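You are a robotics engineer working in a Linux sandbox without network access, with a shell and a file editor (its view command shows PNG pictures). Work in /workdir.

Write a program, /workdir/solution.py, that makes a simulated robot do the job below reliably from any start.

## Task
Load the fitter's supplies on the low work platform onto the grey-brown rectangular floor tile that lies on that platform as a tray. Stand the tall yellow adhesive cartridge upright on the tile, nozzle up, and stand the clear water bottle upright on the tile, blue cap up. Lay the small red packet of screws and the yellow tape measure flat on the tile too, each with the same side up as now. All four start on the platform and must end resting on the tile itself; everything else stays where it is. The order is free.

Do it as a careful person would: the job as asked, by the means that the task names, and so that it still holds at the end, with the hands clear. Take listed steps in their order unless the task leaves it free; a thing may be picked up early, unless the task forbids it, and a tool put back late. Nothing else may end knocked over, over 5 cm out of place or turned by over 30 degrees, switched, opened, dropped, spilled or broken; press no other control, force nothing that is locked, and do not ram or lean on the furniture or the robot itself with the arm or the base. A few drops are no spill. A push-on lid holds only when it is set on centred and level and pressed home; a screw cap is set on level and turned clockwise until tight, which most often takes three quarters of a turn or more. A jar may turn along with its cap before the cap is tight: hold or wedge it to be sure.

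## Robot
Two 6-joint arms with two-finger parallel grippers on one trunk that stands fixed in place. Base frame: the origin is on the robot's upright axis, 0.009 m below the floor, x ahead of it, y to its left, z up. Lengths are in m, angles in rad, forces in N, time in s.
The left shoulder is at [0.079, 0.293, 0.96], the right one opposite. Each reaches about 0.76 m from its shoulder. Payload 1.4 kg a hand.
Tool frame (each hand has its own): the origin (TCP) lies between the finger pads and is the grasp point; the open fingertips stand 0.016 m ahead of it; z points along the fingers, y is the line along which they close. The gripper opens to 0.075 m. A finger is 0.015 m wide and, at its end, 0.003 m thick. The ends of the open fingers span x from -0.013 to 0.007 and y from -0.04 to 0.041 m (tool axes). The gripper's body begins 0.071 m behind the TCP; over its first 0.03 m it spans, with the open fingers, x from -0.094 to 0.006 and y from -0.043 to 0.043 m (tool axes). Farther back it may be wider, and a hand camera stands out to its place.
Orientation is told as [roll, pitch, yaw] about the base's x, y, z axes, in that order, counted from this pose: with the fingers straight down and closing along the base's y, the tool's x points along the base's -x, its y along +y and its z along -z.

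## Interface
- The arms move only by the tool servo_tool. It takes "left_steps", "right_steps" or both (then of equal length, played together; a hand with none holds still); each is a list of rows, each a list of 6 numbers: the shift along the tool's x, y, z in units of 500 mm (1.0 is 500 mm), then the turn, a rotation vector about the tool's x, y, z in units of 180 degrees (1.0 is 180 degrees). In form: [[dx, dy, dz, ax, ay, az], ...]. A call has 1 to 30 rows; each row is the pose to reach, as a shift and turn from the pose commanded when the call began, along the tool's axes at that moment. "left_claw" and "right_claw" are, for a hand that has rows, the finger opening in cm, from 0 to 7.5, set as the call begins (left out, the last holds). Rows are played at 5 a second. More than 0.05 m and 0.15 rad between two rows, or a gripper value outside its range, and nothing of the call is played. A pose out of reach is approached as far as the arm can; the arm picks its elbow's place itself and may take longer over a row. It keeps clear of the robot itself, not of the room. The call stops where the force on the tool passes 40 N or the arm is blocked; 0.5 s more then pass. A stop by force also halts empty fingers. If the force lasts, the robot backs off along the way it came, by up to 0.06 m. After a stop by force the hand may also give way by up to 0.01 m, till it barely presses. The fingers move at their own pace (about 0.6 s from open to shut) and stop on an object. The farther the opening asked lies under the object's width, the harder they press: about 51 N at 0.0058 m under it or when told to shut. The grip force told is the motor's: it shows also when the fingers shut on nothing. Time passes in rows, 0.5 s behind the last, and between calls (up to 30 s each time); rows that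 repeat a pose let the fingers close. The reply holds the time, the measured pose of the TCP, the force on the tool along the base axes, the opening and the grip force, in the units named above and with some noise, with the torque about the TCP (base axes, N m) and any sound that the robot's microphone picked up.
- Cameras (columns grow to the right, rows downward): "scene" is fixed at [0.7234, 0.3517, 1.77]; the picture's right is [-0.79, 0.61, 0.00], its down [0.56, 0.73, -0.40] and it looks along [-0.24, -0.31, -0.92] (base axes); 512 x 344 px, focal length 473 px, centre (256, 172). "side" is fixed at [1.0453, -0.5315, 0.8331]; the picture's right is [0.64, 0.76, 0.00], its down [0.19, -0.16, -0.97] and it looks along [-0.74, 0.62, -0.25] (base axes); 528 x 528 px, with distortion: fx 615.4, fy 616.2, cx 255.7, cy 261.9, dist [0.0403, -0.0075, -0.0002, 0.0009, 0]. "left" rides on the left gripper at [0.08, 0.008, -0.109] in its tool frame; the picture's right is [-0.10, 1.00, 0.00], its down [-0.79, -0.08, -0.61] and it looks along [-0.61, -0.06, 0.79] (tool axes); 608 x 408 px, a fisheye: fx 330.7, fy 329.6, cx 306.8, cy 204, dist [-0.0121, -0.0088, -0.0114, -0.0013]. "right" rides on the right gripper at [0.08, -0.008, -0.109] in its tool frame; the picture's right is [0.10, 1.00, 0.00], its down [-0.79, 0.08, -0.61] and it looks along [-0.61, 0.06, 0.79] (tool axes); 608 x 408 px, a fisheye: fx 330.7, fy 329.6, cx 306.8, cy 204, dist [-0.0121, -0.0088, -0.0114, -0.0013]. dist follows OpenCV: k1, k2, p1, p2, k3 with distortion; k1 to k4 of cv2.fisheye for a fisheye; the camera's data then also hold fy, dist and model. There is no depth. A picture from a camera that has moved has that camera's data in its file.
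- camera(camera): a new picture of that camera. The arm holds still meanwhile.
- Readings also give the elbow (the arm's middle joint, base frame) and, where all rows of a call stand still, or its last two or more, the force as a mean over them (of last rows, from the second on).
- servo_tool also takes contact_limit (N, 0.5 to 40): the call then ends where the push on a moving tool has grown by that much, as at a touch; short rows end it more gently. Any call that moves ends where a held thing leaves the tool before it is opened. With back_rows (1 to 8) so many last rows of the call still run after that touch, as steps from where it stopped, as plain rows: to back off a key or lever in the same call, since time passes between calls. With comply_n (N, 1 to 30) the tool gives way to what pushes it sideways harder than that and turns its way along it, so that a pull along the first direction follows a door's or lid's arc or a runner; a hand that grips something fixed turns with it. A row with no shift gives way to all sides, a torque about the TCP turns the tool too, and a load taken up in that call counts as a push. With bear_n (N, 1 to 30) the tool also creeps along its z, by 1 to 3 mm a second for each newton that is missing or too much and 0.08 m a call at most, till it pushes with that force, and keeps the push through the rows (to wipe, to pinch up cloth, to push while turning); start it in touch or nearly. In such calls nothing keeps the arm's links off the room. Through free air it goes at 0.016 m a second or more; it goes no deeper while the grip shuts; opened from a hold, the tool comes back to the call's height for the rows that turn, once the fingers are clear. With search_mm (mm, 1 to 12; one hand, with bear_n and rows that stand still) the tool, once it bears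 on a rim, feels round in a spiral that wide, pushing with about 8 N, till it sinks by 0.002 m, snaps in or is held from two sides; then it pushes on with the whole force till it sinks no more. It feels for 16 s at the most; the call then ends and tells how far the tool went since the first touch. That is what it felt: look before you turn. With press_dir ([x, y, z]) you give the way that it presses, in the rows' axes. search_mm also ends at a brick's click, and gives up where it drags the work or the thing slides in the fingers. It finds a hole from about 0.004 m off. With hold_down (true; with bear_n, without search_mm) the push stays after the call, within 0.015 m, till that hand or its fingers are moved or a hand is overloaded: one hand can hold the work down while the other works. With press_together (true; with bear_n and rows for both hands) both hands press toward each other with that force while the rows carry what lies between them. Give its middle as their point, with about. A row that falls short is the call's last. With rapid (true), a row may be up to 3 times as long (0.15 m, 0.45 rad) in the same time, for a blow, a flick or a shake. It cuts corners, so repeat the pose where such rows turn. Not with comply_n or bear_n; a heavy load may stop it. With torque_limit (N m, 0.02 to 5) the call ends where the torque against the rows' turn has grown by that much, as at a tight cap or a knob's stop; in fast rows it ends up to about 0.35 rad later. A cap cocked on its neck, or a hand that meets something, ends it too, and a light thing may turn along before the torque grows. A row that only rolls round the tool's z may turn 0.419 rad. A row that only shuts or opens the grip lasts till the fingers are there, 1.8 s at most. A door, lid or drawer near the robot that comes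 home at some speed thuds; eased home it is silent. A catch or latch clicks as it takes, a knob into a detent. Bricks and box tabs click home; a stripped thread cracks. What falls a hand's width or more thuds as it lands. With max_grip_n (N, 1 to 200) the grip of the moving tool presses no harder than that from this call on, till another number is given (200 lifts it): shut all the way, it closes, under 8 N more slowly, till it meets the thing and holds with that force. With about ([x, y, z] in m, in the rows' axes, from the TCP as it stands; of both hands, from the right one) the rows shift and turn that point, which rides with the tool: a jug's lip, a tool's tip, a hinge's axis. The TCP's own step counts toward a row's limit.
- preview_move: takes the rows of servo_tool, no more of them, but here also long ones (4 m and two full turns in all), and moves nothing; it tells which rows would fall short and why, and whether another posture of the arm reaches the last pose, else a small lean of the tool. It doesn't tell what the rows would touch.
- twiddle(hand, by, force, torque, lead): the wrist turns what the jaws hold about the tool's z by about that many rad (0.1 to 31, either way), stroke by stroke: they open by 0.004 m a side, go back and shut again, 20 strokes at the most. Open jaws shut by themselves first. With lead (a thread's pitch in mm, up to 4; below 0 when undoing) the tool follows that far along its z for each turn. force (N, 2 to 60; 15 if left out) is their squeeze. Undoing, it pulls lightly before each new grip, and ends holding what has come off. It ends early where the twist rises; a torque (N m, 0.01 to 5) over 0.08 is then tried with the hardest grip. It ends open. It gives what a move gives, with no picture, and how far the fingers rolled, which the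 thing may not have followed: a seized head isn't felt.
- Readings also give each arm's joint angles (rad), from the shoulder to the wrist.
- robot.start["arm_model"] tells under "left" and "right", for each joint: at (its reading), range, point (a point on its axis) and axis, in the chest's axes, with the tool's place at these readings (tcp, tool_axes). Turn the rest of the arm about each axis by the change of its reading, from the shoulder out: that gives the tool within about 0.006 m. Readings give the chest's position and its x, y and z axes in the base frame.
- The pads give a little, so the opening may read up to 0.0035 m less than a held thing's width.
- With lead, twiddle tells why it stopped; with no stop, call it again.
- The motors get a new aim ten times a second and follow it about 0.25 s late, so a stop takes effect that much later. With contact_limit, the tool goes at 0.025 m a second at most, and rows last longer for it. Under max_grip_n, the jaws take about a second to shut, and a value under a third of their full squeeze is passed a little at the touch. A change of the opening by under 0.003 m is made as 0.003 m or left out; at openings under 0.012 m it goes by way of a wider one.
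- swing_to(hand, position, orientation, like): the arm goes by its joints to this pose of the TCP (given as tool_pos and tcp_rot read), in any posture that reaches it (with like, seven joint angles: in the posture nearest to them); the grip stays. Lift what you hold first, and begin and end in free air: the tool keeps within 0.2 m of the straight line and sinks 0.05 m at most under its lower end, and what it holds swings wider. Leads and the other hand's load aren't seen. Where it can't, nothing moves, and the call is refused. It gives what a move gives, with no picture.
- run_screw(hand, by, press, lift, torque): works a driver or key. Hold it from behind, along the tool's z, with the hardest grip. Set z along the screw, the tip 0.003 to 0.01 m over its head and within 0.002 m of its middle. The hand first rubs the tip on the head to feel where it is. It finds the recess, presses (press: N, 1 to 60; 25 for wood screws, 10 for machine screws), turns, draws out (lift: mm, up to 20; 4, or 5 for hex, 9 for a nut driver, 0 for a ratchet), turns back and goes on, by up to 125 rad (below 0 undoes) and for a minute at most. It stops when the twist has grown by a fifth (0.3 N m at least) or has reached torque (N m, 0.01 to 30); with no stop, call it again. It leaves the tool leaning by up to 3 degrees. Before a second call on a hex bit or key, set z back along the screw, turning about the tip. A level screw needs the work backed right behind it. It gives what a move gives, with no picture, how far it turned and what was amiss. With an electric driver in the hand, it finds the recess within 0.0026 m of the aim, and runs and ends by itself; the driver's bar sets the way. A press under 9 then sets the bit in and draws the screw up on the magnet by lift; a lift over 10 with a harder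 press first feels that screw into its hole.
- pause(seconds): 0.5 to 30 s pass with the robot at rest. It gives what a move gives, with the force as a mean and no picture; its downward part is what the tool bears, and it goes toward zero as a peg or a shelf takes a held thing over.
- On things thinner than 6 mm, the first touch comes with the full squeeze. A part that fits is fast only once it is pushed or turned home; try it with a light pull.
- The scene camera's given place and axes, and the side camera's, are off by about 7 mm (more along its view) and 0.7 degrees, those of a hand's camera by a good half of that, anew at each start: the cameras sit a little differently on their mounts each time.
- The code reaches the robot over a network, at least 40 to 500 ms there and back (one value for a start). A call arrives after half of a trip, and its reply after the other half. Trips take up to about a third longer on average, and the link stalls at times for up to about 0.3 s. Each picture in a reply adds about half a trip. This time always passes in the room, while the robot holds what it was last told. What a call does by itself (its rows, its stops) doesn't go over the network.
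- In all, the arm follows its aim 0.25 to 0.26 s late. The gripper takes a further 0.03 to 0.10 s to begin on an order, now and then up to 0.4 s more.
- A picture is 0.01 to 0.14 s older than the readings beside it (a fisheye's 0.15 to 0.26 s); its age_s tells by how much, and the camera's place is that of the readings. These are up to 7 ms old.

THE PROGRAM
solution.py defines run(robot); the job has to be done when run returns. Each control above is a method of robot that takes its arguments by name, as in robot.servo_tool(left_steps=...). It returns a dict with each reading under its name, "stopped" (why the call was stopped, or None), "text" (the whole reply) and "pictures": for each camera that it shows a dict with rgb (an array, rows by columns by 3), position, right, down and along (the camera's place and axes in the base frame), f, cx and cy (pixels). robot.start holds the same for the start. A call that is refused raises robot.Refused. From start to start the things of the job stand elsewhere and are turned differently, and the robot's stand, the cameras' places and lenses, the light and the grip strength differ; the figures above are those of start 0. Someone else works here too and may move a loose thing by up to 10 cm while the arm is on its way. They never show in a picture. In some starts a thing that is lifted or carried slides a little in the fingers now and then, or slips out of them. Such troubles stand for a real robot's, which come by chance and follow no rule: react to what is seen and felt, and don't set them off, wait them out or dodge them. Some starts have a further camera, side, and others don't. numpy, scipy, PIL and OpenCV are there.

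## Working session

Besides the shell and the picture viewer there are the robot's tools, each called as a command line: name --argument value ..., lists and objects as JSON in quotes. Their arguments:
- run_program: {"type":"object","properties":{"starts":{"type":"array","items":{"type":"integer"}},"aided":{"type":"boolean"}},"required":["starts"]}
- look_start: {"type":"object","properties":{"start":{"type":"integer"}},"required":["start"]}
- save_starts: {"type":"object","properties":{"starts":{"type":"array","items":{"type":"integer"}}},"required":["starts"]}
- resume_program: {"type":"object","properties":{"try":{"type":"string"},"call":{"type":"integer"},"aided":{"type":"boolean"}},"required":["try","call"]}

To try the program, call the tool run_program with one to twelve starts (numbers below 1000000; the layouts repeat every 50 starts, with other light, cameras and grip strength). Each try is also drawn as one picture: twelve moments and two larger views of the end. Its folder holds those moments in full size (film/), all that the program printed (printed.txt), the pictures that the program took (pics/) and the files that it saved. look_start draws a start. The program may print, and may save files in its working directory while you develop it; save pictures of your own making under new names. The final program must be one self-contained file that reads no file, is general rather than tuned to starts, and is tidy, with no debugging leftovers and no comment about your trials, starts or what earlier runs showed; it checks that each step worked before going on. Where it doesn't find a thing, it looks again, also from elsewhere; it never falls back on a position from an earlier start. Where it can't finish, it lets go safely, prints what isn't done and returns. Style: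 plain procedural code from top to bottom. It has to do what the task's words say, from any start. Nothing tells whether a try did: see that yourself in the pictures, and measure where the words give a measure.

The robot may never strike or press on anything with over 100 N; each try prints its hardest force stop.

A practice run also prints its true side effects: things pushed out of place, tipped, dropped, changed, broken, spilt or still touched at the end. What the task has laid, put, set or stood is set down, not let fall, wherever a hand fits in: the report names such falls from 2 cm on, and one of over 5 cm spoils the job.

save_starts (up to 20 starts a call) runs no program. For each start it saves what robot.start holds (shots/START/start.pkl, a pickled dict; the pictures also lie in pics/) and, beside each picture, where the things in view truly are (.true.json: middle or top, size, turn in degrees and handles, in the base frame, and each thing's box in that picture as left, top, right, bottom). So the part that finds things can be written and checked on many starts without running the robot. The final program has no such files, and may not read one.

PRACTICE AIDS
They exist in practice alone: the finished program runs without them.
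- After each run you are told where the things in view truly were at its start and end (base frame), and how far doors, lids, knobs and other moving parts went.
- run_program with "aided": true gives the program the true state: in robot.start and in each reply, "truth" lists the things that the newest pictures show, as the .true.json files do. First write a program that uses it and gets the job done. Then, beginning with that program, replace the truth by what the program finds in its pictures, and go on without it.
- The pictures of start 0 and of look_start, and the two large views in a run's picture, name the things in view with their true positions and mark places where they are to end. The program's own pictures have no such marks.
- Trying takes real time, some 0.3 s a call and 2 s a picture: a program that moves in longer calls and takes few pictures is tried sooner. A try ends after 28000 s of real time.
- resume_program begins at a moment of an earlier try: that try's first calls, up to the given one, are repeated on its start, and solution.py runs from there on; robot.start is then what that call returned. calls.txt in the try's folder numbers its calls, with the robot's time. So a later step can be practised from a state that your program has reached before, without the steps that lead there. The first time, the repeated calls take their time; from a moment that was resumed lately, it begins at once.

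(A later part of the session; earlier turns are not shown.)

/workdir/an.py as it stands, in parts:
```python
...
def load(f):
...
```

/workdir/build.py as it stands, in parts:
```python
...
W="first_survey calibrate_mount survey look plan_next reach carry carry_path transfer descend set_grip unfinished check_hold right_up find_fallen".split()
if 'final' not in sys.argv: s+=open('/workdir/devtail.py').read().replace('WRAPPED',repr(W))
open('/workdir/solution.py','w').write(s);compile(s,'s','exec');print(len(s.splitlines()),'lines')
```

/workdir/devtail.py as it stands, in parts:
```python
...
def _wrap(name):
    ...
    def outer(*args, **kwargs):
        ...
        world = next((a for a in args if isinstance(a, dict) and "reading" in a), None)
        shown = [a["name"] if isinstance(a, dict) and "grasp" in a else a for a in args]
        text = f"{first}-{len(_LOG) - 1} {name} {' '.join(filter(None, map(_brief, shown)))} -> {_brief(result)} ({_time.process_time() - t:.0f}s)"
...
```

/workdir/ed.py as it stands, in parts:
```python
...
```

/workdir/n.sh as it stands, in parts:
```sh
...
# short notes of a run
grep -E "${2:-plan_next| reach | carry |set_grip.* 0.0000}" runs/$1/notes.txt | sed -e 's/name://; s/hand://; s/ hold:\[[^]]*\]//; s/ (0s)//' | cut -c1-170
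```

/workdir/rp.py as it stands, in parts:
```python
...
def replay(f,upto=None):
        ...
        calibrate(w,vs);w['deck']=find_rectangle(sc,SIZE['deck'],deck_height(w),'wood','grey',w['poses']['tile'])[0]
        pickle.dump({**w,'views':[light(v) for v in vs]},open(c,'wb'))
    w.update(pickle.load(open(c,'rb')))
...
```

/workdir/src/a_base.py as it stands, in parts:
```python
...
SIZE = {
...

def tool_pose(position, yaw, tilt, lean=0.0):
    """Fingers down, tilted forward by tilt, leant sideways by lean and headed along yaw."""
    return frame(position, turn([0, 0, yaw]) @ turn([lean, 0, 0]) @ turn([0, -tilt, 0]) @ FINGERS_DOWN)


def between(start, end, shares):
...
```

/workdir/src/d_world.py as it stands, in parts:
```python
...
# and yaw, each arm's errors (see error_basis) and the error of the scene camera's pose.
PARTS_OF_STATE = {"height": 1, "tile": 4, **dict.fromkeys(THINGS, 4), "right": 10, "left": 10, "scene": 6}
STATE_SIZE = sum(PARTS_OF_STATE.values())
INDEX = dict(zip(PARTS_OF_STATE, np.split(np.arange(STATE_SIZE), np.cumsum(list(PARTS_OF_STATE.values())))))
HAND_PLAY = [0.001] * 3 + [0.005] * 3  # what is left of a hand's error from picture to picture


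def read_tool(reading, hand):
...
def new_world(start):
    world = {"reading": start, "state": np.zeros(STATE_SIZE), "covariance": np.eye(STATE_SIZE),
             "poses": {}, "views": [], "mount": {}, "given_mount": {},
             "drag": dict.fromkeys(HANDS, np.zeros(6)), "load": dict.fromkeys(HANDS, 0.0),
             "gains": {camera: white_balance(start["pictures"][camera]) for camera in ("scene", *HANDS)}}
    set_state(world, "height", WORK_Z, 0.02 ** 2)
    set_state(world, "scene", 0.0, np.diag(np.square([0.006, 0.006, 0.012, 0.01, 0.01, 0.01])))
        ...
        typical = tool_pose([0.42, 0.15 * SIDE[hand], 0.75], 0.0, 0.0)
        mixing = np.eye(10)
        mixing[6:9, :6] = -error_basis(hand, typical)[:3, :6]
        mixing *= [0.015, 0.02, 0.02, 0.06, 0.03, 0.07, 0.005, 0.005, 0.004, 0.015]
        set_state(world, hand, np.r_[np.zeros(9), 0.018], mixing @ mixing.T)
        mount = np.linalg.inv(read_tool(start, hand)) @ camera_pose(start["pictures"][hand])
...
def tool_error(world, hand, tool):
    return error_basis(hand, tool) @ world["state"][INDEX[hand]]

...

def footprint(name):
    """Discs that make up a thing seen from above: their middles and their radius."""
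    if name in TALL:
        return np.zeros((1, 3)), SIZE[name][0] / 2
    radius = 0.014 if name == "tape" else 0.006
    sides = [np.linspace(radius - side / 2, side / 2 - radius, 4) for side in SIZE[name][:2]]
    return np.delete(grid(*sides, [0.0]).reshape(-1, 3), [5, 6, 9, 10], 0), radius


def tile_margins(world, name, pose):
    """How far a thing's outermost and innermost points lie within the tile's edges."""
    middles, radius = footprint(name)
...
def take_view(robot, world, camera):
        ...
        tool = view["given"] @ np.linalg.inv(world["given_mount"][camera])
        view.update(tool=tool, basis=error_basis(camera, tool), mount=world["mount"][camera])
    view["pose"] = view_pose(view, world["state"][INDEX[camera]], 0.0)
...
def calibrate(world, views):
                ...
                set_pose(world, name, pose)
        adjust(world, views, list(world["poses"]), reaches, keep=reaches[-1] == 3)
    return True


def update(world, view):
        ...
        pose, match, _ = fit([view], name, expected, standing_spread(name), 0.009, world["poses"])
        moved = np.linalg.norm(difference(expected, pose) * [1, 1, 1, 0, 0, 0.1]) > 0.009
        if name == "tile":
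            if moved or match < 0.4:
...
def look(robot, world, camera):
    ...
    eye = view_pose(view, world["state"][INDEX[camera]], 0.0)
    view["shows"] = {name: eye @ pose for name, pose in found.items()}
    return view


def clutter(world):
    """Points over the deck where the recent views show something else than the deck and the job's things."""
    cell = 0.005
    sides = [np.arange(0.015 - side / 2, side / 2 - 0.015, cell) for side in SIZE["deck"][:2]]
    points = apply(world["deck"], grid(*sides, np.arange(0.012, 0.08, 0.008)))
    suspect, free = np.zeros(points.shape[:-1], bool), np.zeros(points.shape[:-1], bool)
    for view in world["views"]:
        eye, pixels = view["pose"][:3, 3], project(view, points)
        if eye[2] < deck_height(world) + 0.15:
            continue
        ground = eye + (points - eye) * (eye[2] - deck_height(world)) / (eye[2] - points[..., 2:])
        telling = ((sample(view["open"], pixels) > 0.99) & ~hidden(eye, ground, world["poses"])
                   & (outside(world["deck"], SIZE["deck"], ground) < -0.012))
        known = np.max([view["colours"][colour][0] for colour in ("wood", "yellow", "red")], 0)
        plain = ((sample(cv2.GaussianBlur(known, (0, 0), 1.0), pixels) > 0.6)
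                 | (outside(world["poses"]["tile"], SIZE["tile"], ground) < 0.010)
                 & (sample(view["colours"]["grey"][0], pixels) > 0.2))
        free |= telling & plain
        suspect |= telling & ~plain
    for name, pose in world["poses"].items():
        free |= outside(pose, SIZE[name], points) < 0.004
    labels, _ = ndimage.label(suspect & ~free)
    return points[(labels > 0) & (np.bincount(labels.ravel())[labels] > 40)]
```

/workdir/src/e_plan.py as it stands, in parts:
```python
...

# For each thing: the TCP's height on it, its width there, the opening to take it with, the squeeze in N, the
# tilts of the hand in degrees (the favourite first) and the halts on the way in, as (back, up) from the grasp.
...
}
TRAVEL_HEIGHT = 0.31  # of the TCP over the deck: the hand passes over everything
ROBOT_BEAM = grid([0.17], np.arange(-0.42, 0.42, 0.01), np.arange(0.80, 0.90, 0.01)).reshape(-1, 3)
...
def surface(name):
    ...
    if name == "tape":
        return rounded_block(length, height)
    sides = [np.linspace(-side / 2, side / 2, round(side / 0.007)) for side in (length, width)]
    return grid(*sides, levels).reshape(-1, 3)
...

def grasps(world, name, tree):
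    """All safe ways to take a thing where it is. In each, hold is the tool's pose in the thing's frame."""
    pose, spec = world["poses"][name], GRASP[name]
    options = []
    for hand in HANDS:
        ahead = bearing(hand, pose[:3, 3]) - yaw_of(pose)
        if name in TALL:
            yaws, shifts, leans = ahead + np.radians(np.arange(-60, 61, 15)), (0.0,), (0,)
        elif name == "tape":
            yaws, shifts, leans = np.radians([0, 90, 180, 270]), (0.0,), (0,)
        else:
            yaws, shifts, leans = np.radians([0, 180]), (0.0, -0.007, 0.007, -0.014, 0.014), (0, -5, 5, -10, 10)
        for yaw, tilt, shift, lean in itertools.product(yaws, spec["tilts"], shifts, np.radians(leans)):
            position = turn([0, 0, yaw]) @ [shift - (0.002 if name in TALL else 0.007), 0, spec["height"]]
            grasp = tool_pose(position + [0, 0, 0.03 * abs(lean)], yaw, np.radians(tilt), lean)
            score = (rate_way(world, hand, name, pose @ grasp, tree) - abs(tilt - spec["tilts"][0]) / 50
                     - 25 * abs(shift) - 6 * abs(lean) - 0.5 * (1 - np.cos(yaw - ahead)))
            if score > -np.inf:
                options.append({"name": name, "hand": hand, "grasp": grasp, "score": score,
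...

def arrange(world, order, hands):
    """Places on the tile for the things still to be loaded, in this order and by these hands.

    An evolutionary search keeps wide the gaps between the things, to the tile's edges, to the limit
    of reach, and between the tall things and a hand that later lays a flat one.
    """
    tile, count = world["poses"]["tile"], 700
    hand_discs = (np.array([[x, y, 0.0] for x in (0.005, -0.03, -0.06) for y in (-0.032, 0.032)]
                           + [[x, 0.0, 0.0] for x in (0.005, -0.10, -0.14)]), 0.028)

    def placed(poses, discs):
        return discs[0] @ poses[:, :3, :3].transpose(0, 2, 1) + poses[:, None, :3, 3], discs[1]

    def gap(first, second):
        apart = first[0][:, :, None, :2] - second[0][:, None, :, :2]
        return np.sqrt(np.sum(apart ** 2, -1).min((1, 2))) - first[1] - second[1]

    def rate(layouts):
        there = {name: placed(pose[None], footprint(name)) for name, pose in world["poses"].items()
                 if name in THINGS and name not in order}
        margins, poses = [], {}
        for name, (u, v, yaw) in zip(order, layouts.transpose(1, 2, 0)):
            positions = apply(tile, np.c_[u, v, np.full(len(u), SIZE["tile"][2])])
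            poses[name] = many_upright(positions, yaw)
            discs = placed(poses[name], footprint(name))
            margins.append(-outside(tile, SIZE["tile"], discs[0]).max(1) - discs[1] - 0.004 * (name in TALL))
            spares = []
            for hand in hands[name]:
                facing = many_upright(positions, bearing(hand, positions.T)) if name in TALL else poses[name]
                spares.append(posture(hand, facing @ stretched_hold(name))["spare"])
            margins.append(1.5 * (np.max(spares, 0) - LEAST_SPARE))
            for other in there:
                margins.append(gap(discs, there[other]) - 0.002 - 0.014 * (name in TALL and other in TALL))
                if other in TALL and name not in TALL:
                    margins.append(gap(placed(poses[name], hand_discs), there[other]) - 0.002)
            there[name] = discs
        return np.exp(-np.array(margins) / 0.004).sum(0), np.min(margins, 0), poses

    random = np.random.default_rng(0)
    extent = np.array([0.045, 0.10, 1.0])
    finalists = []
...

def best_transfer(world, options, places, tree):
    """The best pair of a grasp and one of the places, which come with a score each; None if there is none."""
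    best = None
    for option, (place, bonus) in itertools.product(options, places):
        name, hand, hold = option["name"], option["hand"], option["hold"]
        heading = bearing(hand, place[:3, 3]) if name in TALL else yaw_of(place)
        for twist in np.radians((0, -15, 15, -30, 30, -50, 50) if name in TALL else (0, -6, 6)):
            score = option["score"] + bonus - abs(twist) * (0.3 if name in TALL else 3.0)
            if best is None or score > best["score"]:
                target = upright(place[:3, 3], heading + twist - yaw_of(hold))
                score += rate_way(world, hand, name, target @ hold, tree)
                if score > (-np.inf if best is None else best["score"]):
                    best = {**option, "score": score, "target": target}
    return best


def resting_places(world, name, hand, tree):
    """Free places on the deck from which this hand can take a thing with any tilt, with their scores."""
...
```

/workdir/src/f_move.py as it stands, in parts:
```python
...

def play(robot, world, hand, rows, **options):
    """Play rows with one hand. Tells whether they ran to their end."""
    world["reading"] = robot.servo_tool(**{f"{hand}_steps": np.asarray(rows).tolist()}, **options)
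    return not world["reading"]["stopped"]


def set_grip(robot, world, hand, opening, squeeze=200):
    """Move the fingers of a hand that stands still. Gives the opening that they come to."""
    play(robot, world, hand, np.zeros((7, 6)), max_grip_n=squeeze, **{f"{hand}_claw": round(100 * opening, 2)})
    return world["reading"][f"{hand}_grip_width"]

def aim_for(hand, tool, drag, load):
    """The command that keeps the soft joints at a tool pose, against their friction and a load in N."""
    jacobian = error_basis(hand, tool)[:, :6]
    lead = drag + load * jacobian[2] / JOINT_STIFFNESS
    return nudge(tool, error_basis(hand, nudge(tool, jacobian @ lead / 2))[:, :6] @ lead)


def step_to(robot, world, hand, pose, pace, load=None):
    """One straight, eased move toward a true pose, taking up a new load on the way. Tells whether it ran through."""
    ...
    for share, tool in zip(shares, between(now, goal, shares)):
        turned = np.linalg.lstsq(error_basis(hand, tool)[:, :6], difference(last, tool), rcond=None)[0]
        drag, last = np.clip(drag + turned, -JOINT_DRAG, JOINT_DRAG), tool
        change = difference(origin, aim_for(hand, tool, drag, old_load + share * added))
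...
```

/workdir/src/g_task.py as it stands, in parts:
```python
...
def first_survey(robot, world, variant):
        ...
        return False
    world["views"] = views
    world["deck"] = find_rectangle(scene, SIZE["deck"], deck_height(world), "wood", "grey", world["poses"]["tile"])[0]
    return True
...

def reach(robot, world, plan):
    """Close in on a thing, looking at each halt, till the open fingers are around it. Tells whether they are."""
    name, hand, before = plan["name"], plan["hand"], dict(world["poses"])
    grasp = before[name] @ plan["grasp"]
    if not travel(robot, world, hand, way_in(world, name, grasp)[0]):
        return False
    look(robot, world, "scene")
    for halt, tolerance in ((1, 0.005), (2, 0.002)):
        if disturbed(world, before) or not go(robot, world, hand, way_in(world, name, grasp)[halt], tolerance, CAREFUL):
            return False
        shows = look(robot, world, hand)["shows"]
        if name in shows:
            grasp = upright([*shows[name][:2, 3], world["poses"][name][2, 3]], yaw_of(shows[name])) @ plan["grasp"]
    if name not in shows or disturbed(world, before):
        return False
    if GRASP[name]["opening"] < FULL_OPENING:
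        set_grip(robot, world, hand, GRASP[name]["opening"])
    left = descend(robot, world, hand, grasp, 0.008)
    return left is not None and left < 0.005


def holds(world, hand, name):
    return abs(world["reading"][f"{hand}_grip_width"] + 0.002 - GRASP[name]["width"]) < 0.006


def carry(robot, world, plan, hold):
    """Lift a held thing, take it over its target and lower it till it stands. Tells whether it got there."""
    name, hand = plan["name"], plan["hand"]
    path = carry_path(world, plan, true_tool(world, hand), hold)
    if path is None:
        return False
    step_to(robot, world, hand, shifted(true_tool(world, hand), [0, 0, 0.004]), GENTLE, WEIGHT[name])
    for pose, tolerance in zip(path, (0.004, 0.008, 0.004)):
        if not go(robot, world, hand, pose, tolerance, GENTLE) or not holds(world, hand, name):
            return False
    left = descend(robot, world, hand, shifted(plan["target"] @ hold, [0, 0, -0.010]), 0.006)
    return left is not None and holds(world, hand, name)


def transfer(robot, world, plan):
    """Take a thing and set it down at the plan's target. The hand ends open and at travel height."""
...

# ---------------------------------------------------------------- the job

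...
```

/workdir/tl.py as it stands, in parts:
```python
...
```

View /workdir/v/p.png

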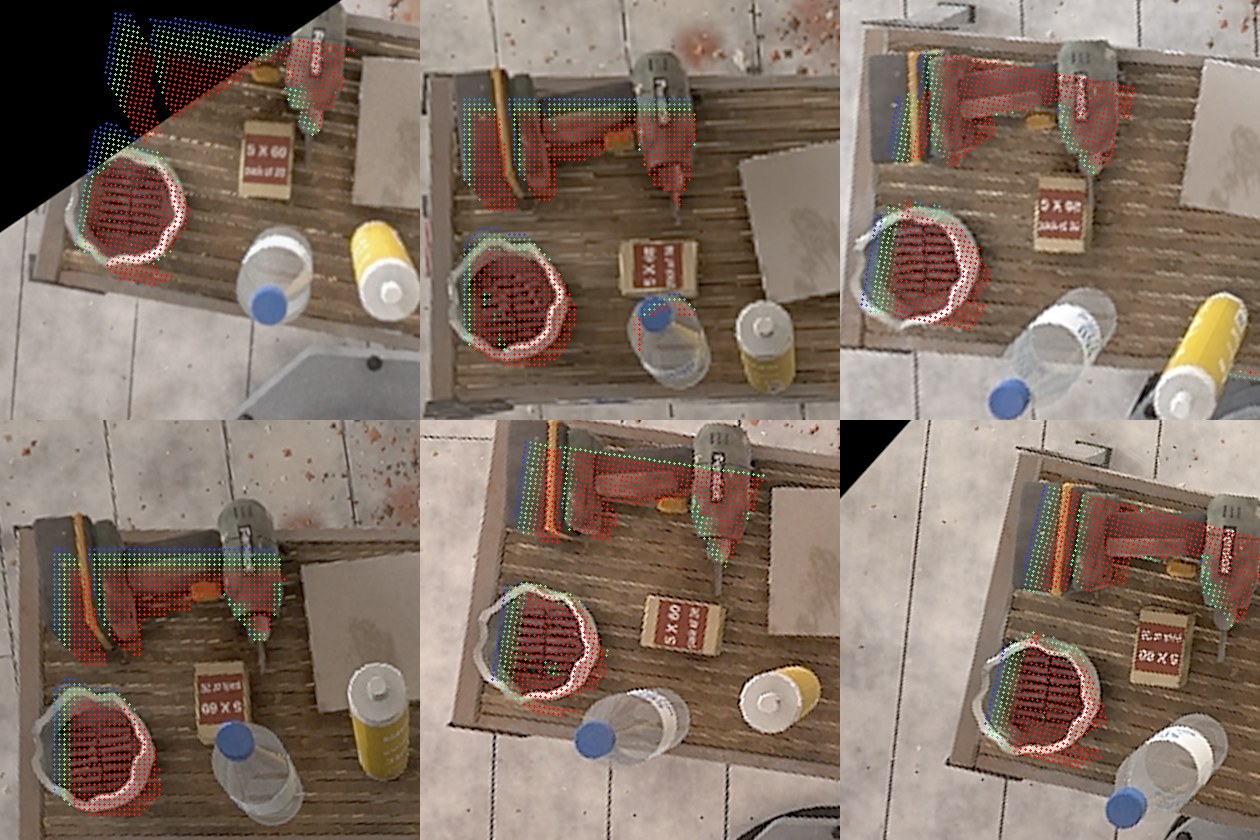

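```bash
cd /workdir && python - <<'EOF'
from ed import *
func('clutter','''
def clutter(world):
    """Points that fill what else lies on the deck: where no recent view shows the bare deck or tile."""
    cell = 0.005
    sides = [np.arange(0.015 - side / 2, side / 2 - 0.015, cell) for side in SIZE["deck"][:2]]
    levels = np.arange(0.012, 0.08, 0.008)
    space = apply(world["deck"], grid(*sides, levels))
    points = space[:, :, 1:3]
    suspect, free = np.zeros(points.shape[:-1], bool), np.zeros(points.shape[:-1], bool)
    for view in world["views"]:
        eye, pixels = view["pose"][:3, 3], project(view, points)
        ground = eye + (points - eye) * (eye[2] - deck_height(world)) / (eye[2] - points[..., 2:])
        telling = ((sample(view["open"], pixels) > 0.99) & ~hidden(eye, ground, view["things"])
                   & (outside(world["deck"], SIZE["deck"], ground) < -0.008))
        known = np.max([view["colours"][colour][0] for colour in ("wood", "yellow", "red")], 0)
        plain = ((sample(cv2.GaussianBlur(known, (0, 0), 1.0), pixels) > 0.6)
                 | (outside(world["poses"]["tile"], SIZE["tile"], ground) < 0.010)
                 & (sample(view["colours"]["grey"][0], pixels) > 0.2))
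        free |= telling & plain
        suspect |= telling & ~plain
    for name, pose in world["poses"].items():
        free |= outside(pose, SIZE[name], points) < 0.004
    labels, _ = ndimage.label((suspect & ~free).any(2))
    taken = (labels > 0) & (np.bincount(labels.ravel())[labels] > 30)
    heights = taken * (0.036 + cell * ndimage.distance_transform_edt(taken))
    # The driver's bit is too thin to show; it sticks out of the narrow chuck toward the robot.
    narrow = ndimage.binary_erosion(taken & ~ndimage.binary_opening(taken, np.ones((1, 7))), np.ones((3, 2)))
    bit = np.any([ndimage.shift(narrow, (-step, 0), order=0) for step in range(10)], 0)
    return space[levels < np.maximum(heights, 0.032 * bit)[..., None]]
''')
sub('''    view["shows"] = {name: eye @ pose for name, pose in found.items()}
''','''    view.update(shows={name: eye @ pose for name, pose in found.items()}, things=dict(world["poses"]))
''')
sub('''        adjust(world, views, list(world["poses"]), reaches, keep=reaches[-1] == 3)
''','''        adjust(world, views, list(world["poses"]), reaches, keep=reaches[-1] == 3)
    world["views"] = [{**view, "things": dict(world["poses"])} for view in views]
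''')
sub('''    world["views"] = views
''','')
func('footprint','''
def footprint(name):
    """Discs that outline a thing seen from above: their middles and their radius."""
    if name in TALL:
        return np.zeros((1, 3)), SIZE[name][0] / 2
    radius = 0.006
    middles = grid(*(np.linspace(radius - side / 2, side / 2 - radius, 4) for side in SIZE[name][:2]), [0.0])
    if name == "tape":  # its hook may stand out at any corner
        middles[::3, ::3] *= 1.13
    return np.delete(middles.reshape(-1, 3), [5, 6, 9, 10], 0), radius
''')
sub('''        return rounded_block(length, height)
''','''        return np.vstack([rounded_block(length, height), corners(0.074, 0.074, 0.010, 0.026)])
''')
sub('''        moved = np.linalg.norm(difference(expected, pose) * [1, 1, 1, 0, 0, 0.1]) > 0.009
''','''        change, sight = difference(expected, pose), apply(expected, [0, 0, SIZE[name][2]]) - view["pose"][:3, 3]
        across = np.linalg.norm(np.cross(change[:3], sight)) / np.linalg.norm(sight)
        moved = max(across, 0.3 * np.linalg.norm(change[:3]), 0.1 * abs(change[5])) > 0.008
''')
func('grasps','''
def grasps(world, name, tree):
    """All safe ways to take a thing where it is. In each, hold is the tool's pose in the thing's frame."""
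    pose, spec = world["poses"][name], GRASP[name]
    options = []
    for hand in HANDS:
        ahead = bearing(hand, pose[:3, 3]) - yaw_of(pose)
        yaws = np.radians(spec["headings"]) + (ahead if name in TALL else 0.0)
        for yaw, tilt, shift in itertools.product(yaws, spec["tilts"], spec["shifts"]):
            hold = tool_pose(turn([0, 0, yaw]) @ [shift, 0, spec["height"]], yaw, np.radians(tilt))
            score = (rate_way(world, hand, name, pose @ hold, tree) - abs(tilt - spec["tilts"][0]) / 50
                     - 25 * abs(shift - spec["shifts"][0]) - 0.5 * (1 - np.cos(yaw - ahead)))
            for failed in world["failed"]:
                score -= 2 * np.exp(-np.linalg.norm(difference(failed, pose @ hold) * [100, 100, 100, 2, 2, 2]))
            if score > -np.inf:
                options.append({"name": name, "hand": hand, "hold": hold, "score": score})
    return sorted(options, key=lambda option: -option["score"])
''')
sub('''"poses": {}, "views": [], ''','''"poses": {}, "views": [], "failed": [], ''')
func('tool_pose','''
def tool_pose(position, yaw, tilt):
    """Fingers down, tilted forward by tilt and headed along yaw."""
    return frame(position, turn([0, 0, yaw]) @ turn([0, -tilt, 0]) @ FINGERS_DOWN)
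''')
s=open('src/e_plan.py').read()
i=s.index('# For each thing: the TCP');j=s.index('TRAVEL_HEIGHT =')
s=s[:i]+'''# For each thing: the TCP's height on it, its width there, the opening to take it with and the squeeze in N;
# the hand's headings, tilts (both in degrees) and shifts ahead to choose from, the favourite first; and
# the halts on the way in, as (back, up) from the grasp.
GRASP = {
    "tape": {"height": 0.024, "width": 0.069, "opening": 0.075, "squeeze": 40,
             "headings": (0, 90, 180, 270), "tilts": (20, 10, 0, 26, 32, 37, 42), "shifts": (-0.007,),
             "halts": ((0.02, 0.11), (0.0, 0.040))},
    "packet": {"height": 0.0215, "width": 0.050, "opening": 0.064, "squeeze": 25,
               "headings": (0, 180), "tilts": (20, 10, 0, 26, 32, 37, 42),
               "shifts": (-0.007, 0.0, -0.014, 0.007, -0.021, 0.014, -0.028),
               "halts": ((0.02, 0.11), (0.0, 0.040))},
    "cartridge": {"height": 0.175, "width": 0.047, "opening": 0.075, "squeeze": 40,
                  "headings": range(-60, 61, 15), "tilts": (40, 30, 20, 50, 60), "shifts": (-0.002,),
                  "halts": ((0.05, 0.095), (0.035, 0.035))},
    "bottle": {"height": 0.218, "width": 0.030, "opening": 0.065, "squeeze": 45,
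               "headings": range(-60, 61, 15), "tilts": (35, 25, 15, 45, 55), "shifts": (-0.002,),
               "halts": ((0.03, 0.065), (0.01, 0.030))},
}
'''+s[j:]
open('src/e_plan.py','w').write(s)
func('arrange','''
def arrange(world, order, hands):
    """Places on the tile for the things still to be loaded, in this order and by these hands, and the least margin.

    An evolutionary search keeps wide the gaps between the things, to the tile's edges and to the limit of
    reach, and leaves each thing and the hand that brings it a free lane to its place.
    """
    tile, count = world["poses"]["tile"], 600
    hand_discs = (np.array([[x, y, 0.0] for x in (0.005, -0.03, -0.06) for y in (-0.032, 0.032)]
                           + [[x, 0.0, 0.0] for x in (0.005, -0.10, -0.14)]), 0.028)
    lanes = arc(1.0, 0.0, yaw_of(tile) + np.radians([120, 150, 180, 210]))

    def placed(poses, discs):
        return discs[0] @ poses[:, :3, :3].transpose(0, 2, 1) + poses[:, None, :3, 3], discs[1]

    def gap(first, second):
        apart = first[0][:, :, None, :2] - second[0][:, None, :, :2]
        return np.sqrt(np.sum(apart ** 2, -1).min((1, 2))) - first[1] - second[1]

    def lane_gaps(positions, discs):
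        apart = (discs[0] - positions[:, None]) * [1, 1, 0]
        beside = np.sum(apart ** 2, -1, keepdims=True) - np.maximum(apart @ lanes.T, 0) ** 2
        return np.sqrt(abs(beside.min(1))) - discs[1]

    def rate(layouts):
        there = {name: placed(pose[None], footprint(name)) for name, pose in world["poses"].items()
                 if name in THINGS and name not in order}
        margins, poses, awkward = [], {}, 0.0
        for name, (u, v, yaw) in zip(order, layouts.transpose(1, 2, 0)):
            positions = apply(tile, np.c_[u, v, np.full(len(u), SIZE["tile"][2])])
            poses[name] = many_upright(positions, yaw)
            discs = placed(poses[name], footprint(name))
            margins.append(-outside(tile, SIZE["tile"], discs[0]).max(1) - discs[1] - (0.004 if name in TALL else -0.002))
            spares = []
            for hand in hands[name]:
                facing = many_upright(positions, bearing(hand, positions.T)) if name in TALL else poses[name]
                spares.append(posture(hand, facing @ stretched_hold(name))["spare"])
            margins.append(1.5 * (np.max(spares, 0) - LEAST_SPARE))
            lane = np.ones((len(u), len(lanes)))
            for other in there:
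                margins.append(gap(discs, there[other]) - 0.002 - 0.014 * (name in TALL and other in TALL))
                hand_passes = other in TALL and name not in TALL
                if hand_passes:
                    margins.append(gap(placed(poses[name], hand_discs), there[other]) - 0.002)
                lane = np.minimum(lane, lane_gaps(positions, there[other]) - (0.06 if hand_passes else SIZE[name][1] / 2))
            awkward += 0.4 * ramp(lane.max(1), 0.015, -0.01) + 0.3 * ramp(abs(yaw), 0.7, 1.7)
            there[name] = discs
        return np.exp(-np.array(margins) / 0.004).sum(0) + awkward, np.min(margins, 0), poses

    random = np.random.default_rng(0)
    extent = np.array([0.045, 0.10, 0.8])
    finalists = []
    for _ in range(3 * len(order)):
        layouts = random.uniform(-1, 1, (count, len(order), 3)) * extent
        for step in np.geomspace(0.4, 0.01, 22):
            elite = layouts[np.argsort(rate(layouts)[0])[:count // 20]]
            noise = random.normal(0, step, layouts.shape) * (random.random((count, len(order), 1)) < 0.6)
            layouts = np.tile(elite, (20, 1, 1)) + noise * extent
            layouts[:len(elite)] = elite
        finalists.append(layouts[0])
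    cost, margin, poses = rate(np.array(finalists))
    return {name: poses[name][cost.argmin()] for name in order}, margin[cost.argmin()]
''')
EOF
cat > t_plan.py <<'EOF'
from dev import *
from tl import truth,start
for s in [int(a) for a in sys.argv[1:]] or range(20):
    w=new_world(start(s));T=truth(s);TP=true_poses(T.values());w['state'][0]=TP['tile'][2,3];w['poses']=dict(TP)
    hands={n:sorted({o['hand'] for o in grasps(w,n,cKDTree(ROBOT_BEAM))}) for n in THINGS};o=''
    for order in (['tape','cartridge','bottle','packet'],['cartridge','bottle','tape','packet']):
        t=time.time();P,m=arrange(w,order,hands)
        o+=' | m %4.1f '%(m*1000)+' '.join('%s%d,%d'%(n[0],*(1000*(np.linalg.inv(TP['tile'])@P[n])[:2,3])) for n in THINGS)
    print(s,''.join(h[0] for h in hands['packet']),o)
print(time.time()-t)
EOF
python t_plan.py 0 1 2 3 4 5 6 7 8 9 > /tmp/a & python t_plan.py 10 11 12 13 14 15 16 17 18 19 >/tmp/b; wait; cat /tmp/a /tmp/b
```

```text
0 l  | m  7.9 t30,-84 c-38,-84 b26,0 p-26,91 | m  7.0 t-22,18 c39,-57 b-33,-87 p-28,94
1 l  | m  7.0 t31,-85 c-39,-85 b19,-2 p-28,91 | m  6.2 t-24,23 c38,-50 b-32,-87 p-32,99
2 l  | m  8.7 t6,21 c37,-45 b-31,-86 p-26,93 | m  6.7 t-25,19 c-40,-95 b33,-69 p-14,94
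3 l  | m  9.3 t16,20 c-38,-29 b28,-82 p-28,96 | m  7.4 t-26,20 c40,-51 b-32,-87 p-15,95
4 l  | m  9.2 t16,20 c-38,-30 b27,-82 p-28,95 | m  7.0 t-18,24 c38,-55 b-33,-87 p25,90
5 l  | m  8.9 t14,25 c36,-44 b-31,-86 p-29,97 | m  7.2 t-21,20 c39,-55 b-32,-87 p-29,95
6 lr  | m  9.0 t-17,-18 c38,36 b-30,85 p26,-93 | m  7.4 t-18,-24 c40,53 b-32,87 p25,-94
7 l  | m  8.8 t10,23 c38,-45 b-31,-86 p-28,95 | m  7.3 t-22,21 c39,-54 b-32,-87 p-2,96
8 l  | m  9.1 t17,20 c-38,-30 b27,-81 p-27,94 | m  7.5 t-25,20 c39,-53 b-32,-87 p-29,97
9 l  | m  8.4 t14,23 c37,-46 b-31,-86 p-27,95 | m  7.1 t-25,19 c38,-54 b-32,-87 p-17,94
2.033430814743042
10 l  | m  8.0 t2,21 c38,-43 b-30,-85 p-31,98 | m  5.6 t17,16 c41,-95 b-34,-88 p-29,96
11 l  | m  9.1 t18,16 c-38,-30 b27,-82 p-24,92 | m  7.8 t-25,22 c39,-51 b-32,-87 p-14,96
12 l  | m  3.0 t-28,-83 c38,42 b-28,-3 p-35,102 | m  3.1 t-26,-82 c40,95 b23,11 p-35,102
13 l  | m -0.2 t-16,-9 c38,42 b28,-83 p-35,99 | m -0.2 t-26,23 c38,-50 b-32,-87 p-36,101
14 l  | m  1.7 t15,17 c-37,-34 b29,-83 p-33,95 | m  1.8 t-20,17 c39,-60 b-34,-87 p-33,97
15 lr  | m  8.6 t18,-12 c-38,34 b29,84 p-21,-83 | m  7.2 t-18,-26 c39,53 b-32,87 p27,-94
16 l  | m  7.3 t-24,25 c38,-42 b-30,-85 p7,93 | m  7.6 t-22,26 c38,-49 b-32,-87 p9,94
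17 l  | m -7.0 t-18,-10 c38,43 b24,-81 p-41,100 | m -7.0 t-22,9 c39,87 b29,-83 p-41,99
18 l  | m  8.5 t3,21 c37,-45 b-31,-86 p-28,96 | m  7.4 t-21,21 c39,-54 b-32,-87 p18,95Traceback (most recent call last):
  File "/workdir/t_plan.py", line 7, in <module>
    t=time.time();P,m=arrange(w,order,hands)
                      ~~~~~~~^^^^^^^^^^^^^^^
  File "<string>", line 927, in arrange
  File "<string>", line 909, in rate
    return _wrapreduction(a, np.maximum, 'max', axis, None, out,
                          keepdims=keepdims, initial=initial, where=where)
    return ufunc.reduce(obj, axis, dtype, out, **passkwargs)
           ~~~~~~~~~~~~^^^^^^^^^^^^^^^^^^^^^^^^^^^^^^^^^^^^^
ValueError: zero-size array to reduction operation maximum which has no identity
```

```bash
cd /workdir && cat > pe.py <<'EOF'
from an import *
# placing errors: estimate after the next survey minus target
for f in sorted(sum([glob.glob('runs/'+a) for a in sys.argv[1:]],[])):
    N=pickle.load(open(f+'/notes.pkl','rb'));o='';tg=None;ok=False
    for i,n,text,poses,state in N:
        if n=='plan_next' and 'target' in text:
            nm=text.split('name:')[1].split()[0];h=text.split('hand:')[1][0];tg=np.array(text.split('target:[')[1].split()[:2],float);ok=False
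        if n=='carry': ok=True
        if n=='transfer' and ok and nm in poses: a=poses[nm][:2,3]*1000-tg
        if n=='survey' and ok and nm in poses: o+=' %s%s(%.0f %.0f|%.0f %.0f)'%(nm[:2],h.upper(),*a,*(poses[nm][:2,3]*1000-tg));ok=False
    print(f[5:],o)
EOF
python pe.py '00[45]*'; python - <<'EOF'
import sys; sys.path.insert(0,'/workdir')
from dev import *
from tl import truth
print(*['%d:(%.0f %.0f %.0f°)'%(s,*(true_poses(truth(s).values())['packet'][:2,3]*1000),np.degrees(yaw_of(true_poses(truth(s).values())['packet']))) for s in range(20)])
EOF
```

```text
004_start0  taR(4 1|3 5) caR(4 2|4 8) boR(6 2|10 12) paL(4 -2|9 -4)
005_start1  taR(4 2|3 -3) caR(6 2|6 6) boR(-0 1|2 6) paL(4 -1|6 2)
005_start2  taR(4 4|4 -1) boR(4 1|5 10) paL(0 -0|-6 0)
005_start3  caR(6 3|7 10) boR(6 1|2 11) paL(3 -2|-1 1) taR(2 2|3 -0) taR(3 1|-1 0)
005_start4  taR(3 1|3 1) caR(6 1|2 3) boR(2 2|8 4) paR(1 0|4 2)
005_start5  taR(5 2|4 2) caR(4 4|3 7) boR(0 -1|2 4) paL(3 -2|5 -1) paL(2 -1|2 -2)
005_start6  taR(3 0|-5 -1) caR(6 3|4 4) boR(6 4|-3 2) paR(3 2|-7 5) taR(-0 -1|1 1)
0:(518 188 1°) 1:(562 113 -4°) 2:(455 143 -90°) 3:(504 166 -4°) 4:(440 159 3°) 5:(515 120 82°) 6:(488 62 -7°) 7:(493 150 -15°) 8:(499 110 -68°) 9:(496 119 -0°) 10:(552 111 -4°) 11:(479 143 -43°) 12:(533 203 -65°) 13:(571 142 -69°) 14:(515 129 80°) 15:(463 59 74°) 16:(527 200 44°) 17:(554 103 -28°) 18:(496 118 -4°) 19:(575 161 86°)
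```

```bash
cd /workdir && cat > an5.py <<'EOF'
from an import *
for f in sorted(glob.glob('runs/005*')):
    L,N,TS=load(f);w=new_world(L[0][2]);o=''
    for i,n,text,poses,state in N:
        if n!='carry': continue
        a,b=map(int,text.split()[0].split('-'));nm=text.split()[2];w['state']=state;s='';q0=None
        for j in range(a-1,min(b,a+6)):
            r=L[j][2];h='left' if 'left_steps' in L[j][1] else 'right';w['reading']=r;T=true_tool(w,h)
            c=[v for k,v in TS[j].items() if NAMES.get(k)==nm][0];q=r[h+'_joint angles'][0]*(-1 if h=='left' else 1)
            if q0 is None: rel=apply(np.linalg.inv(T),w0:=c['centre']+(off:=(poses['tile'][:3,3]-true_poses(TS[j].values())['tile'][:3,3])));q0=q;continue
            e=turn([0,0,-bearing(h,T[:3,3])])@(c['centre']+off-apply(T,rel))
            if abs(q-q0)>.02: s+=' %+.0f°:%.0f,%.0f'%(np.degrees(q-q0),e[0]*1000,e[1]*1000)
            q0=q
        o+=' |'+nm[:2]+h[0].upper()+s
    print(f[-1],o)
EOF
python an5.py
```

```text
1  |taR -6°:-1,1 -4°:-3,-1 |caR -6°:-1,3 -8°:0,5 |boR -17°:1,6 -18°:3,8 |paL -13°:-1,3
2  |taR +4°:-1,-2 +3°:-2,-4 |caR -13°:2,4 -12°:3,8 |boR -30°:3,3 -8°:4,6 |paL
3  |caR -10°:-0,5 -8°:-0,8 |boR -18°:1,6 -20°:3,10 |paL -32°:-3,8 +17°:-7,1 |taR +6°:-1,-3 -3°:-1,-1 |taR +6°:1,0 -7°:-0,6
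4  |taR +3°:-1,1 +2°:-2,1 |caR -13°:-1,4 |boR -3°:0,2 -3°:2,1 |paR -17°:-1,3 -21°:-0,4
5  |taR +3°:-0,-2 +1°:-1,-2 |caR -7°:-0,3 -8°:-0,3 |boR -19°:0,4 -20°:1,4 |paL -7°:-1,-0 -6°:-0,-0 |paL
6  |taR -17°:-5,2 +2°:-4,-3 |caR -8°:1,4 -4°:1,5 |boR -10°:1,3 -10°:3,4 |paR -23°:-4,8 -23°:-6,5 -2°:-6,5 |taR -2°:-1,1 -2°:-0,1
```

```bash
cd /workdir && python - <<'EOF'
from ed import *
func('tool_pose','''
def tool_pose(position, yaw, tilt, lean=0.0):
    """Fingers down, tilted forward by tilt, leant sideways by lean and headed along yaw."""
    return frame(position, turn([0, 0, yaw]) @ turn([lean, 0, 0]) @ turn([0, -tilt, 0]) @ FINGERS_DOWN)
''')
func('grasps','''
def grasps(world, name, tree, leans=(0,)):
    """All safe ways to take a thing where it is. In each, hold is the tool's pose in the thing's frame."""
    pose, spec = world["poses"][name], GRASP[name]
    options = []
    for hand in HANDS:
        ahead = bearing(hand, pose[:3, 3]) - yaw_of(pose)
        yaws = np.radians(spec["headings"]) + (ahead if name in TALL else 0.0)
        for yaw, tilt, shift, lean in itertools.product(yaws, spec["tilts"], spec["shifts"], np.radians(leans)):
            position = turn([0, 0, yaw]) @ [shift, 0, spec["height"] + 0.02 * abs(lean)]
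            hold = tool_pose(position, yaw, np.radians(tilt), lean)
            score = (rate_way(world, hand, name, pose @ hold, tree) - abs(tilt - spec["tilts"][0]) / 50
                     - 25 * abs(shift - spec["shifts"][0]) - 6 * abs(lean) - 0.5 * (1 - np.cos(yaw - ahead)))
            if score > -np.inf:
                for failed in world["failed"]:
                    score -= 2 * np.exp(-np.linalg.norm(difference(failed, pose @ hold) * [100, 100, 100, 2, 2, 2]))
                options.append({"name": name, "hand": hand, "hold": hold, "score": score})
    if not options and name not in TALL and leans == (0,):
        return grasps(world, name, tree, (-5, 5, -10, 10, -15, 15) if name == "packet" else (-5, 5))
    return sorted(options, key=lambda option: -option["score"])
''')
func('error_basis','''
def jacobian(hand, tool):
    """How the tool's pose changes with the angle of each joint."""
    arm = posture(hand, tool)
    return np.transpose([np.r_[np.cross(axis, tool[:3, 3] - point), axis]
                         for point, axis in zip(arm["points"], arm["axes"])])


def error_basis(hand, tool, backlash):
    """How the tool's pose changes with an offset in each joint, a shift of the arm, the wrist's sag and
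    the first joint's play; backlash tells, from -1 to 1, on which side of its play that joint is."""
    joints = jacobian(hand, tool)
    overhang = np.cross(tool[:3, 2], [0, 0, -1]) @ joints[3:, 3]
    return np.c_[joints, np.eye(6)[:, :3], joints[:, 3] * overhang, -joints[:, 0] * backlash]
''')
sub('"right": 10, "left": 10','"right": 11, "left": 11')
sub('''        mixing = np.eye(10)
        mixing[6:9, :6] = -error_basis(hand, typical)[:3, :6]
        mixing *= [0.015, 0.02, 0.02, 0.06, 0.03, 0.07, 0.005, 0.005, 0.004, 0.015]
        set_state(world, hand, np.r_[np.zeros(9), 0.018], mixing @ mixing.T)''','''        mixing = np.eye(11)
        mixing[6:9, :6] = -jacobian(hand, typical)[:3]
        mixing *= [0.015, 0.02, 0.02, 0.06, 0.03, 0.07, 0.005, 0.005, 0.004, 0.015, 0.002]
        set_state(world, hand, np.r_[np.zeros(9), 0.018, BACKLASH], mixing @ mixing.T)''')
sub('''HAND_PLAY = [0.001] * 3 + [0.005] * 3  # what is left of a hand's error from picture to picture
''','''HAND_PLAY = [0.001] * 3 + [0.005] * 3  # what is left of a hand's error from picture to picture
BACKLASH = 0.0045  # rad that an arm's first joint turns to either side before the arm follows
''')
sub('''"load": dict.fromkeys(HANDS, 0.0),
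''','''"load": dict.fromkeys(HANDS, 0.0),
             "backlash": dict.fromkeys(HANDS, 0.0),
''')
sub('return error_basis(hand, tool) @ world','return error_basis(hand, tool, world["backlash"][hand]) @ world')
sub('basis=error_basis(camera, tool),','basis=error_basis(camera, tool, world["backlash"][camera]),')
func('aim_for','''
def aim_for(hand, tool, drag, load):
    """The command that keeps the soft joints at a tool pose, against their friction and a load in N."""
    joints = jacobian(hand, tool)
    lead = drag + load * joints[2] / JOINT_STIFFNESS
    return nudge(tool, jacobian(hand, nudge(tool, joints @ lead / 2)) @ lead)
''')
sub('np.linalg.lstsq(error_basis(hand, tool)[:, :6], ','np.linalg.lstsq(jacobian(hand, tool), ')
func('play','''
def play(robot, world, hand, rows, **options):
    """Play rows with one hand. Tells whether they ran to their end."""
    before = world["reading"][f"{hand}_joint angles"][0]
    world["reading"] = robot.servo_tool(**{f"{hand}_steps": np.asarray(rows).tolist()}, **options)
    turned = SIDE[hand] * (before - world["reading"][f"{hand}_joint angles"][0])
    world["backlash"][hand] = np.clip(world["backlash"][hand] + turned / BACKLASH, -1, 1)
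    return not world["reading"]["stopped"]
''')
func('descend','''
def descend(robot, world, hand, pose):
    """Go down to a pose in ever shorter strides. If the hand meets something, it stays there without pressing.

    Gives the distance that is left.
    """
    start = true_tool(world, hand)[:3, 3]
    length = np.linalg.norm(pose[:3, 3] - start)
    direction = (pose[:3, 3] - start) / length
    left, strain = length, np.zeros(6)
    while left > 0.0015 and strain[:3] @ direction < np.clip(2 * left, 0.007, 0.018):
        aim = shifted(pose, -max(left - np.clip(left / 3, 0.006, 0.015), 0) * direction)
        if not step_to(robot, world, hand, aim, GENTLE):
            return left
        tool = true_tool(world, hand)
        before, left = left, (pose[:3, 3] - tool[:3, 3]) @ direction
        shortfall = difference(tool, aim)
        strain = np.zeros(6) if shortfall[:3] @ direction < 0.6 * (before - left) else strain + shortfall
    if strain[:3] @ direction > 0.003:
        step_to(robot, world, hand, nudge(true_tool(world, hand), -0.8 * strain), GENTLE, rubbing=False)
    return left
''')
sub('def step_to(robot, world, hand, pose, pace, load=None):','def step_to(robot, world, hand, pose, pace, load=None, rubbing=True):')
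sub('np.clip(drag + turned, ','np.clip(drag + turned * rubbing, ')
func('best_transfer','''
def best_transfer(world, options, places, tree):
    """The best pair of a grasp and one of the places, which come with a score each; None if there is none."""
    plans = []
    for option, (place, bonus) in itertools.product(options, places):
        name, hand, hold = option["name"], option["hand"], option["hold"]
        heading = bearing(hand, place[:3, 3]) if name in TALL else yaw_of(place)
        for twist in np.radians((0, -15, 15, -30, 30, -50, 50) if name in TALL else (0, -6, 6)):
            score = option["score"] + bonus - abs(twist) * (0.3 if name in TALL else 6.0)
            if not plans or score > plans[0]["score"] - 0.1:
                target = upright(place[:3, 3], heading + twist - yaw_of(hold))
                score += rate_way(world, hand, name, target @ hold, tree)
                if score > -np.inf:
                    plans = sorted([*plans, {**option, "score": score, "target": target}], key=lambda p: -p["score"])
    return next((plan for plan in plans[:3]
                 if carry_path(world, plan, world["poses"][plan["name"]] @ plan["hold"], 0.10)), None)
''')
func('carry_path','''
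def carry_path(world, plan, start, highest):
    """A way for a held thing from the tool pose start to just over its target, as low as what is in the way allows."""
    name, hand, hold = plan["name"], plan["hand"], plan["hold"]
    tree, end = obstacles(world, name), plan["target"] @ hold
    load = apply(np.linalg.inv(hold), surface(name)[::3])
    detours = grid(np.arange(-0.16, 0.17, 0.04), np.arange(-0.16, 0.17, 0.04), [0.0]).reshape(-1, 3)
    lifts = [lift for lift in (0.028, 0.042, 0.056, 0.075, 0.10, 0.26) if lift <= highest]

    def gaps(tools):
        points = load @ tools[:, :3, :3].transpose(0, 2, 1) + tools[:, None, :3, 3]
        return np.minimum(clearance(hand, tools, GRASP[name]["width"], tree)[0],
                          tree.query(points, distance_upper_bound=0.03)[0].min(1))

    best, best_cost = None, np.inf
    for lift in lifts:
        first, last = (shifted(pose, [0, 0, deck_height(world) + lift + hold[2, 3] - pose[2, 3]]) for pose in (start, end))
        wanted = min(0.02, gaps(np.array([first, last])).min())
        for detour in sorted(detours, key=np.linalg.norm):
            cost = lift + 0.08 * np.linalg.norm(detour)
            middle = shifted(between(first, last, [0.5])[0], detour)
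            if cost > best_cost or outside(world["deck"], SIZE["deck"], middle[:3, 3]) > -0.03:
                continue
            tools = np.array(between(first, middle, np.linspace(0, 0.9, 10)) + between(middle, last, np.linspace(0, 1, 11)))
            if posture(hand, tools)["spare"].min() < LEAST_SPARE / 2:
                continue
            # Away from its ends the hand strays more from the way, so the gap has to be wider there.
            from_ends = np.linalg.norm(tools[:, None, :3, 3] - tools[None, [0, -1], :3, 3], axis=-1).min(1)
            found = gaps(tools)
            cost += 3 * np.max(np.minimum(wanted + 0.2 * from_ends, 0.02) - found, initial=0)
            if cost < best_cost and found.min() > min(0.005, wanted - 0.001):
                best, best_cost = [first, middle, last], cost
    return best
''')
s=open('src/g_task.py').read()
i=s.index('def reach(');j=s.index('# ---------------------------------------------------------------- the job')
s=s[:i]+'''def reach(robot, world, plan):
    """Close in on a thing, looking at each halt, till the open fingers are around it. Tells whether they are."""
    name, hand, before = plan["name"], plan["hand"], dict(world["poses"])
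    grasp = before[name] @ plan["hold"]
    if not travel(robot, world, hand, way_in(world, name, grasp)[0]):
        return False
    look(robot, world, "scene")
    for halt, tolerance in ((1, 0.005), (2, 0.002)):
        if disturbed(world, before) or not go(robot, world, hand, way_in(world, name, grasp)[halt], tolerance, CAREFUL):
            return False
        shows = look(robot, world, hand)["shows"]
        if name in shows:
            grasp = upright([*shows[name][:2, 3], world["poses"][name][2, 3]], yaw_of(shows[name])) @ plan["hold"]
    if name not in shows or disturbed(world, before):
        return False
    if GRASP[name]["opening"] < FULL_OPENING:
        set_grip(robot, world, hand, GRASP[name]["opening"])
    return go(robot, world, hand, way_in(world, name, grasp)[2], 0.002, GENTLE) and descend(robot, world, hand, grasp) < 0.005


def holds(world, hand, name):
    return abs(world["reading"][f"{hand}_grip_width"] - GRASP[name]["width"]) < 0.006


def carry(robot, world, plan):
    """Lift a held thing, take it over its target and lower it. Tells whether it came down all the way."""
    name, hand = plan["name"], plan["hand"]
    path = carry_path(world, plan, true_tool(world, hand), 0.26)
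    if path is None:
        return False
    for pose, tolerance in zip(path, (0.004, 0.008, 0.003)):
        if not go(robot, world, hand, pose, tolerance, GENTLE) or not holds(world, hand, name):
            return False
        if tolerance < 0.005:
            take_view(robot, world, hand)
    left = descend(robot, world, hand, shifted(plan["target"] @ plan["hold"], [0, 0, -0.001]))
    return left < 0.007 and holds(world, hand, name)


def transfer(robot, world, plan):
    """Take a thing and set it down at the plan's target. The hand ends open and at travel height."""
    name, hand = plan["name"], plan["hand"]
    grasp = world["poses"][name] @ plan["hold"]
    world["failed"].append(grasp)
    if reach(robot, world, plan):
        set_grip(robot, world, hand, 0.0, GRASP[name]["squeeze"])
        if holds(world, hand, name):
            world["failed"].pop()
            origin = world["poses"].pop(name)
            # The closing fingers have centred the thing between them.
            offset = (np.linalg.inv(origin) @ true_tool(world, hand))[:3, 3] - plan["hold"][:3, 3]
            closing = plan["hold"][:3, 1]
            plan["hold"] = shifted(plan["hold"], offset - closing * (closing @ offset))
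            step_to(robot, world, hand, shifted(true_tool(world, hand), [0, 0, 0.003]), GENTLE, WEIGHT[name])
            take_view(robot, world, hand)
            for plan["target"] in (plan["target"], origin):
                if carry(robot, world, plan) or not holds(world, hand, name):
                    break
            if not holds(world, hand, name):
                world["load"][hand] = 0.0
                take_view(robot, world, hand)
            step_to(robot, world, hand, true_tool(world, hand), GENTLE, 0.0)
            pose = true_tool(world, hand) @ np.linalg.inv(plan["hold"])
            set_pose(world, name, pose if name not in TALL else upright(pose[:3, 3]))
        grasp = true_tool(world, hand)
        set_grip(robot, world, hand, GRASP[name]["opening"])
    withdraw(robot, world, hand, name, grasp)
    if world["reading"][f"{hand}_grip_width"] < FULL_OPENING - 0.002:
        set_grip(robot, world, hand, FULL_OPENING)


'''+s[j:]
open('src/g_task.py','w').write(s)
s=open('devtail.py').read().replace('"grasp" in a','"hold" in a');open('devtail.py','w').write(s)
s=open('n.sh').read().replace(r" s/ hold:\[[^]]*\]//;","");open('n.sh','w').write(s)
s=open('rp.py').read().replace("[light(v) for v in vs]","[light(v) for v in w['views']]");open('rp.py','w').write(s)
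EOF
rm runs/005*/w0.pkl; cat > t_seq.py <<'EOF'
from rp import *
ims=[]
for f in sorted(glob.glob('runs/'+sys.argv[1])):
    w,L,N,TS,tv=replay(f);cl=clutter(w);ims.append(top(w,L,w['views'][0],cl));o=f[5:];real=clutter
    import dev;dev.clutter=lambda w:cl
    for k in range(7):
        u=unfinished(w)
        if not u: break
        t=time.time();p=plan_next(w,u)
        if p is None: o+=' NONE';break
        path=carry_path(w,p,w['poses'][p['name']]@p['hold'],.26)
        o+=' | %s%s %.1f s%.0f t%.0f l%.0f (%d,%d) %.0fs'%(p['name'][:2],p['hand'][0].upper(),p['score'],1000*(turn([0,0,-yaw_of(p['hold'])])@p['hold'][:3,3])[0],np.degrees(np.arccos(-p['hold'][2,2])),1000*(path[0][2,3]-p['hold'][2,3]-deck_height(w)),*(1000*(np.linalg.inv(w['poses']['tile'])@p['target'])[:2,3]),time.time()-t)
        set_pose(w,p['name'],p['target'])
    dev.clutter=real
    print(o)
sheet('v/p.png',ims,3)
EOF
python t_seq.py '005*'
```

```text
Traceback (most recent call last):
  File "/workdir/t_seq.py", line 9, in <module>
    t=time.time();p=plan_next(w,u)
                    ~~~~~~~~~^^^^^
  File "<string>", line 991, in plan_next
  File "<string>", line 960, in best_transfer
  File "<string>", line 961, in <genexpr>
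  File "<string>", line 1031, in carry_path
ValueError: operands could not be broadcast together with shapes (21,1,3) (2,1,3) 
```

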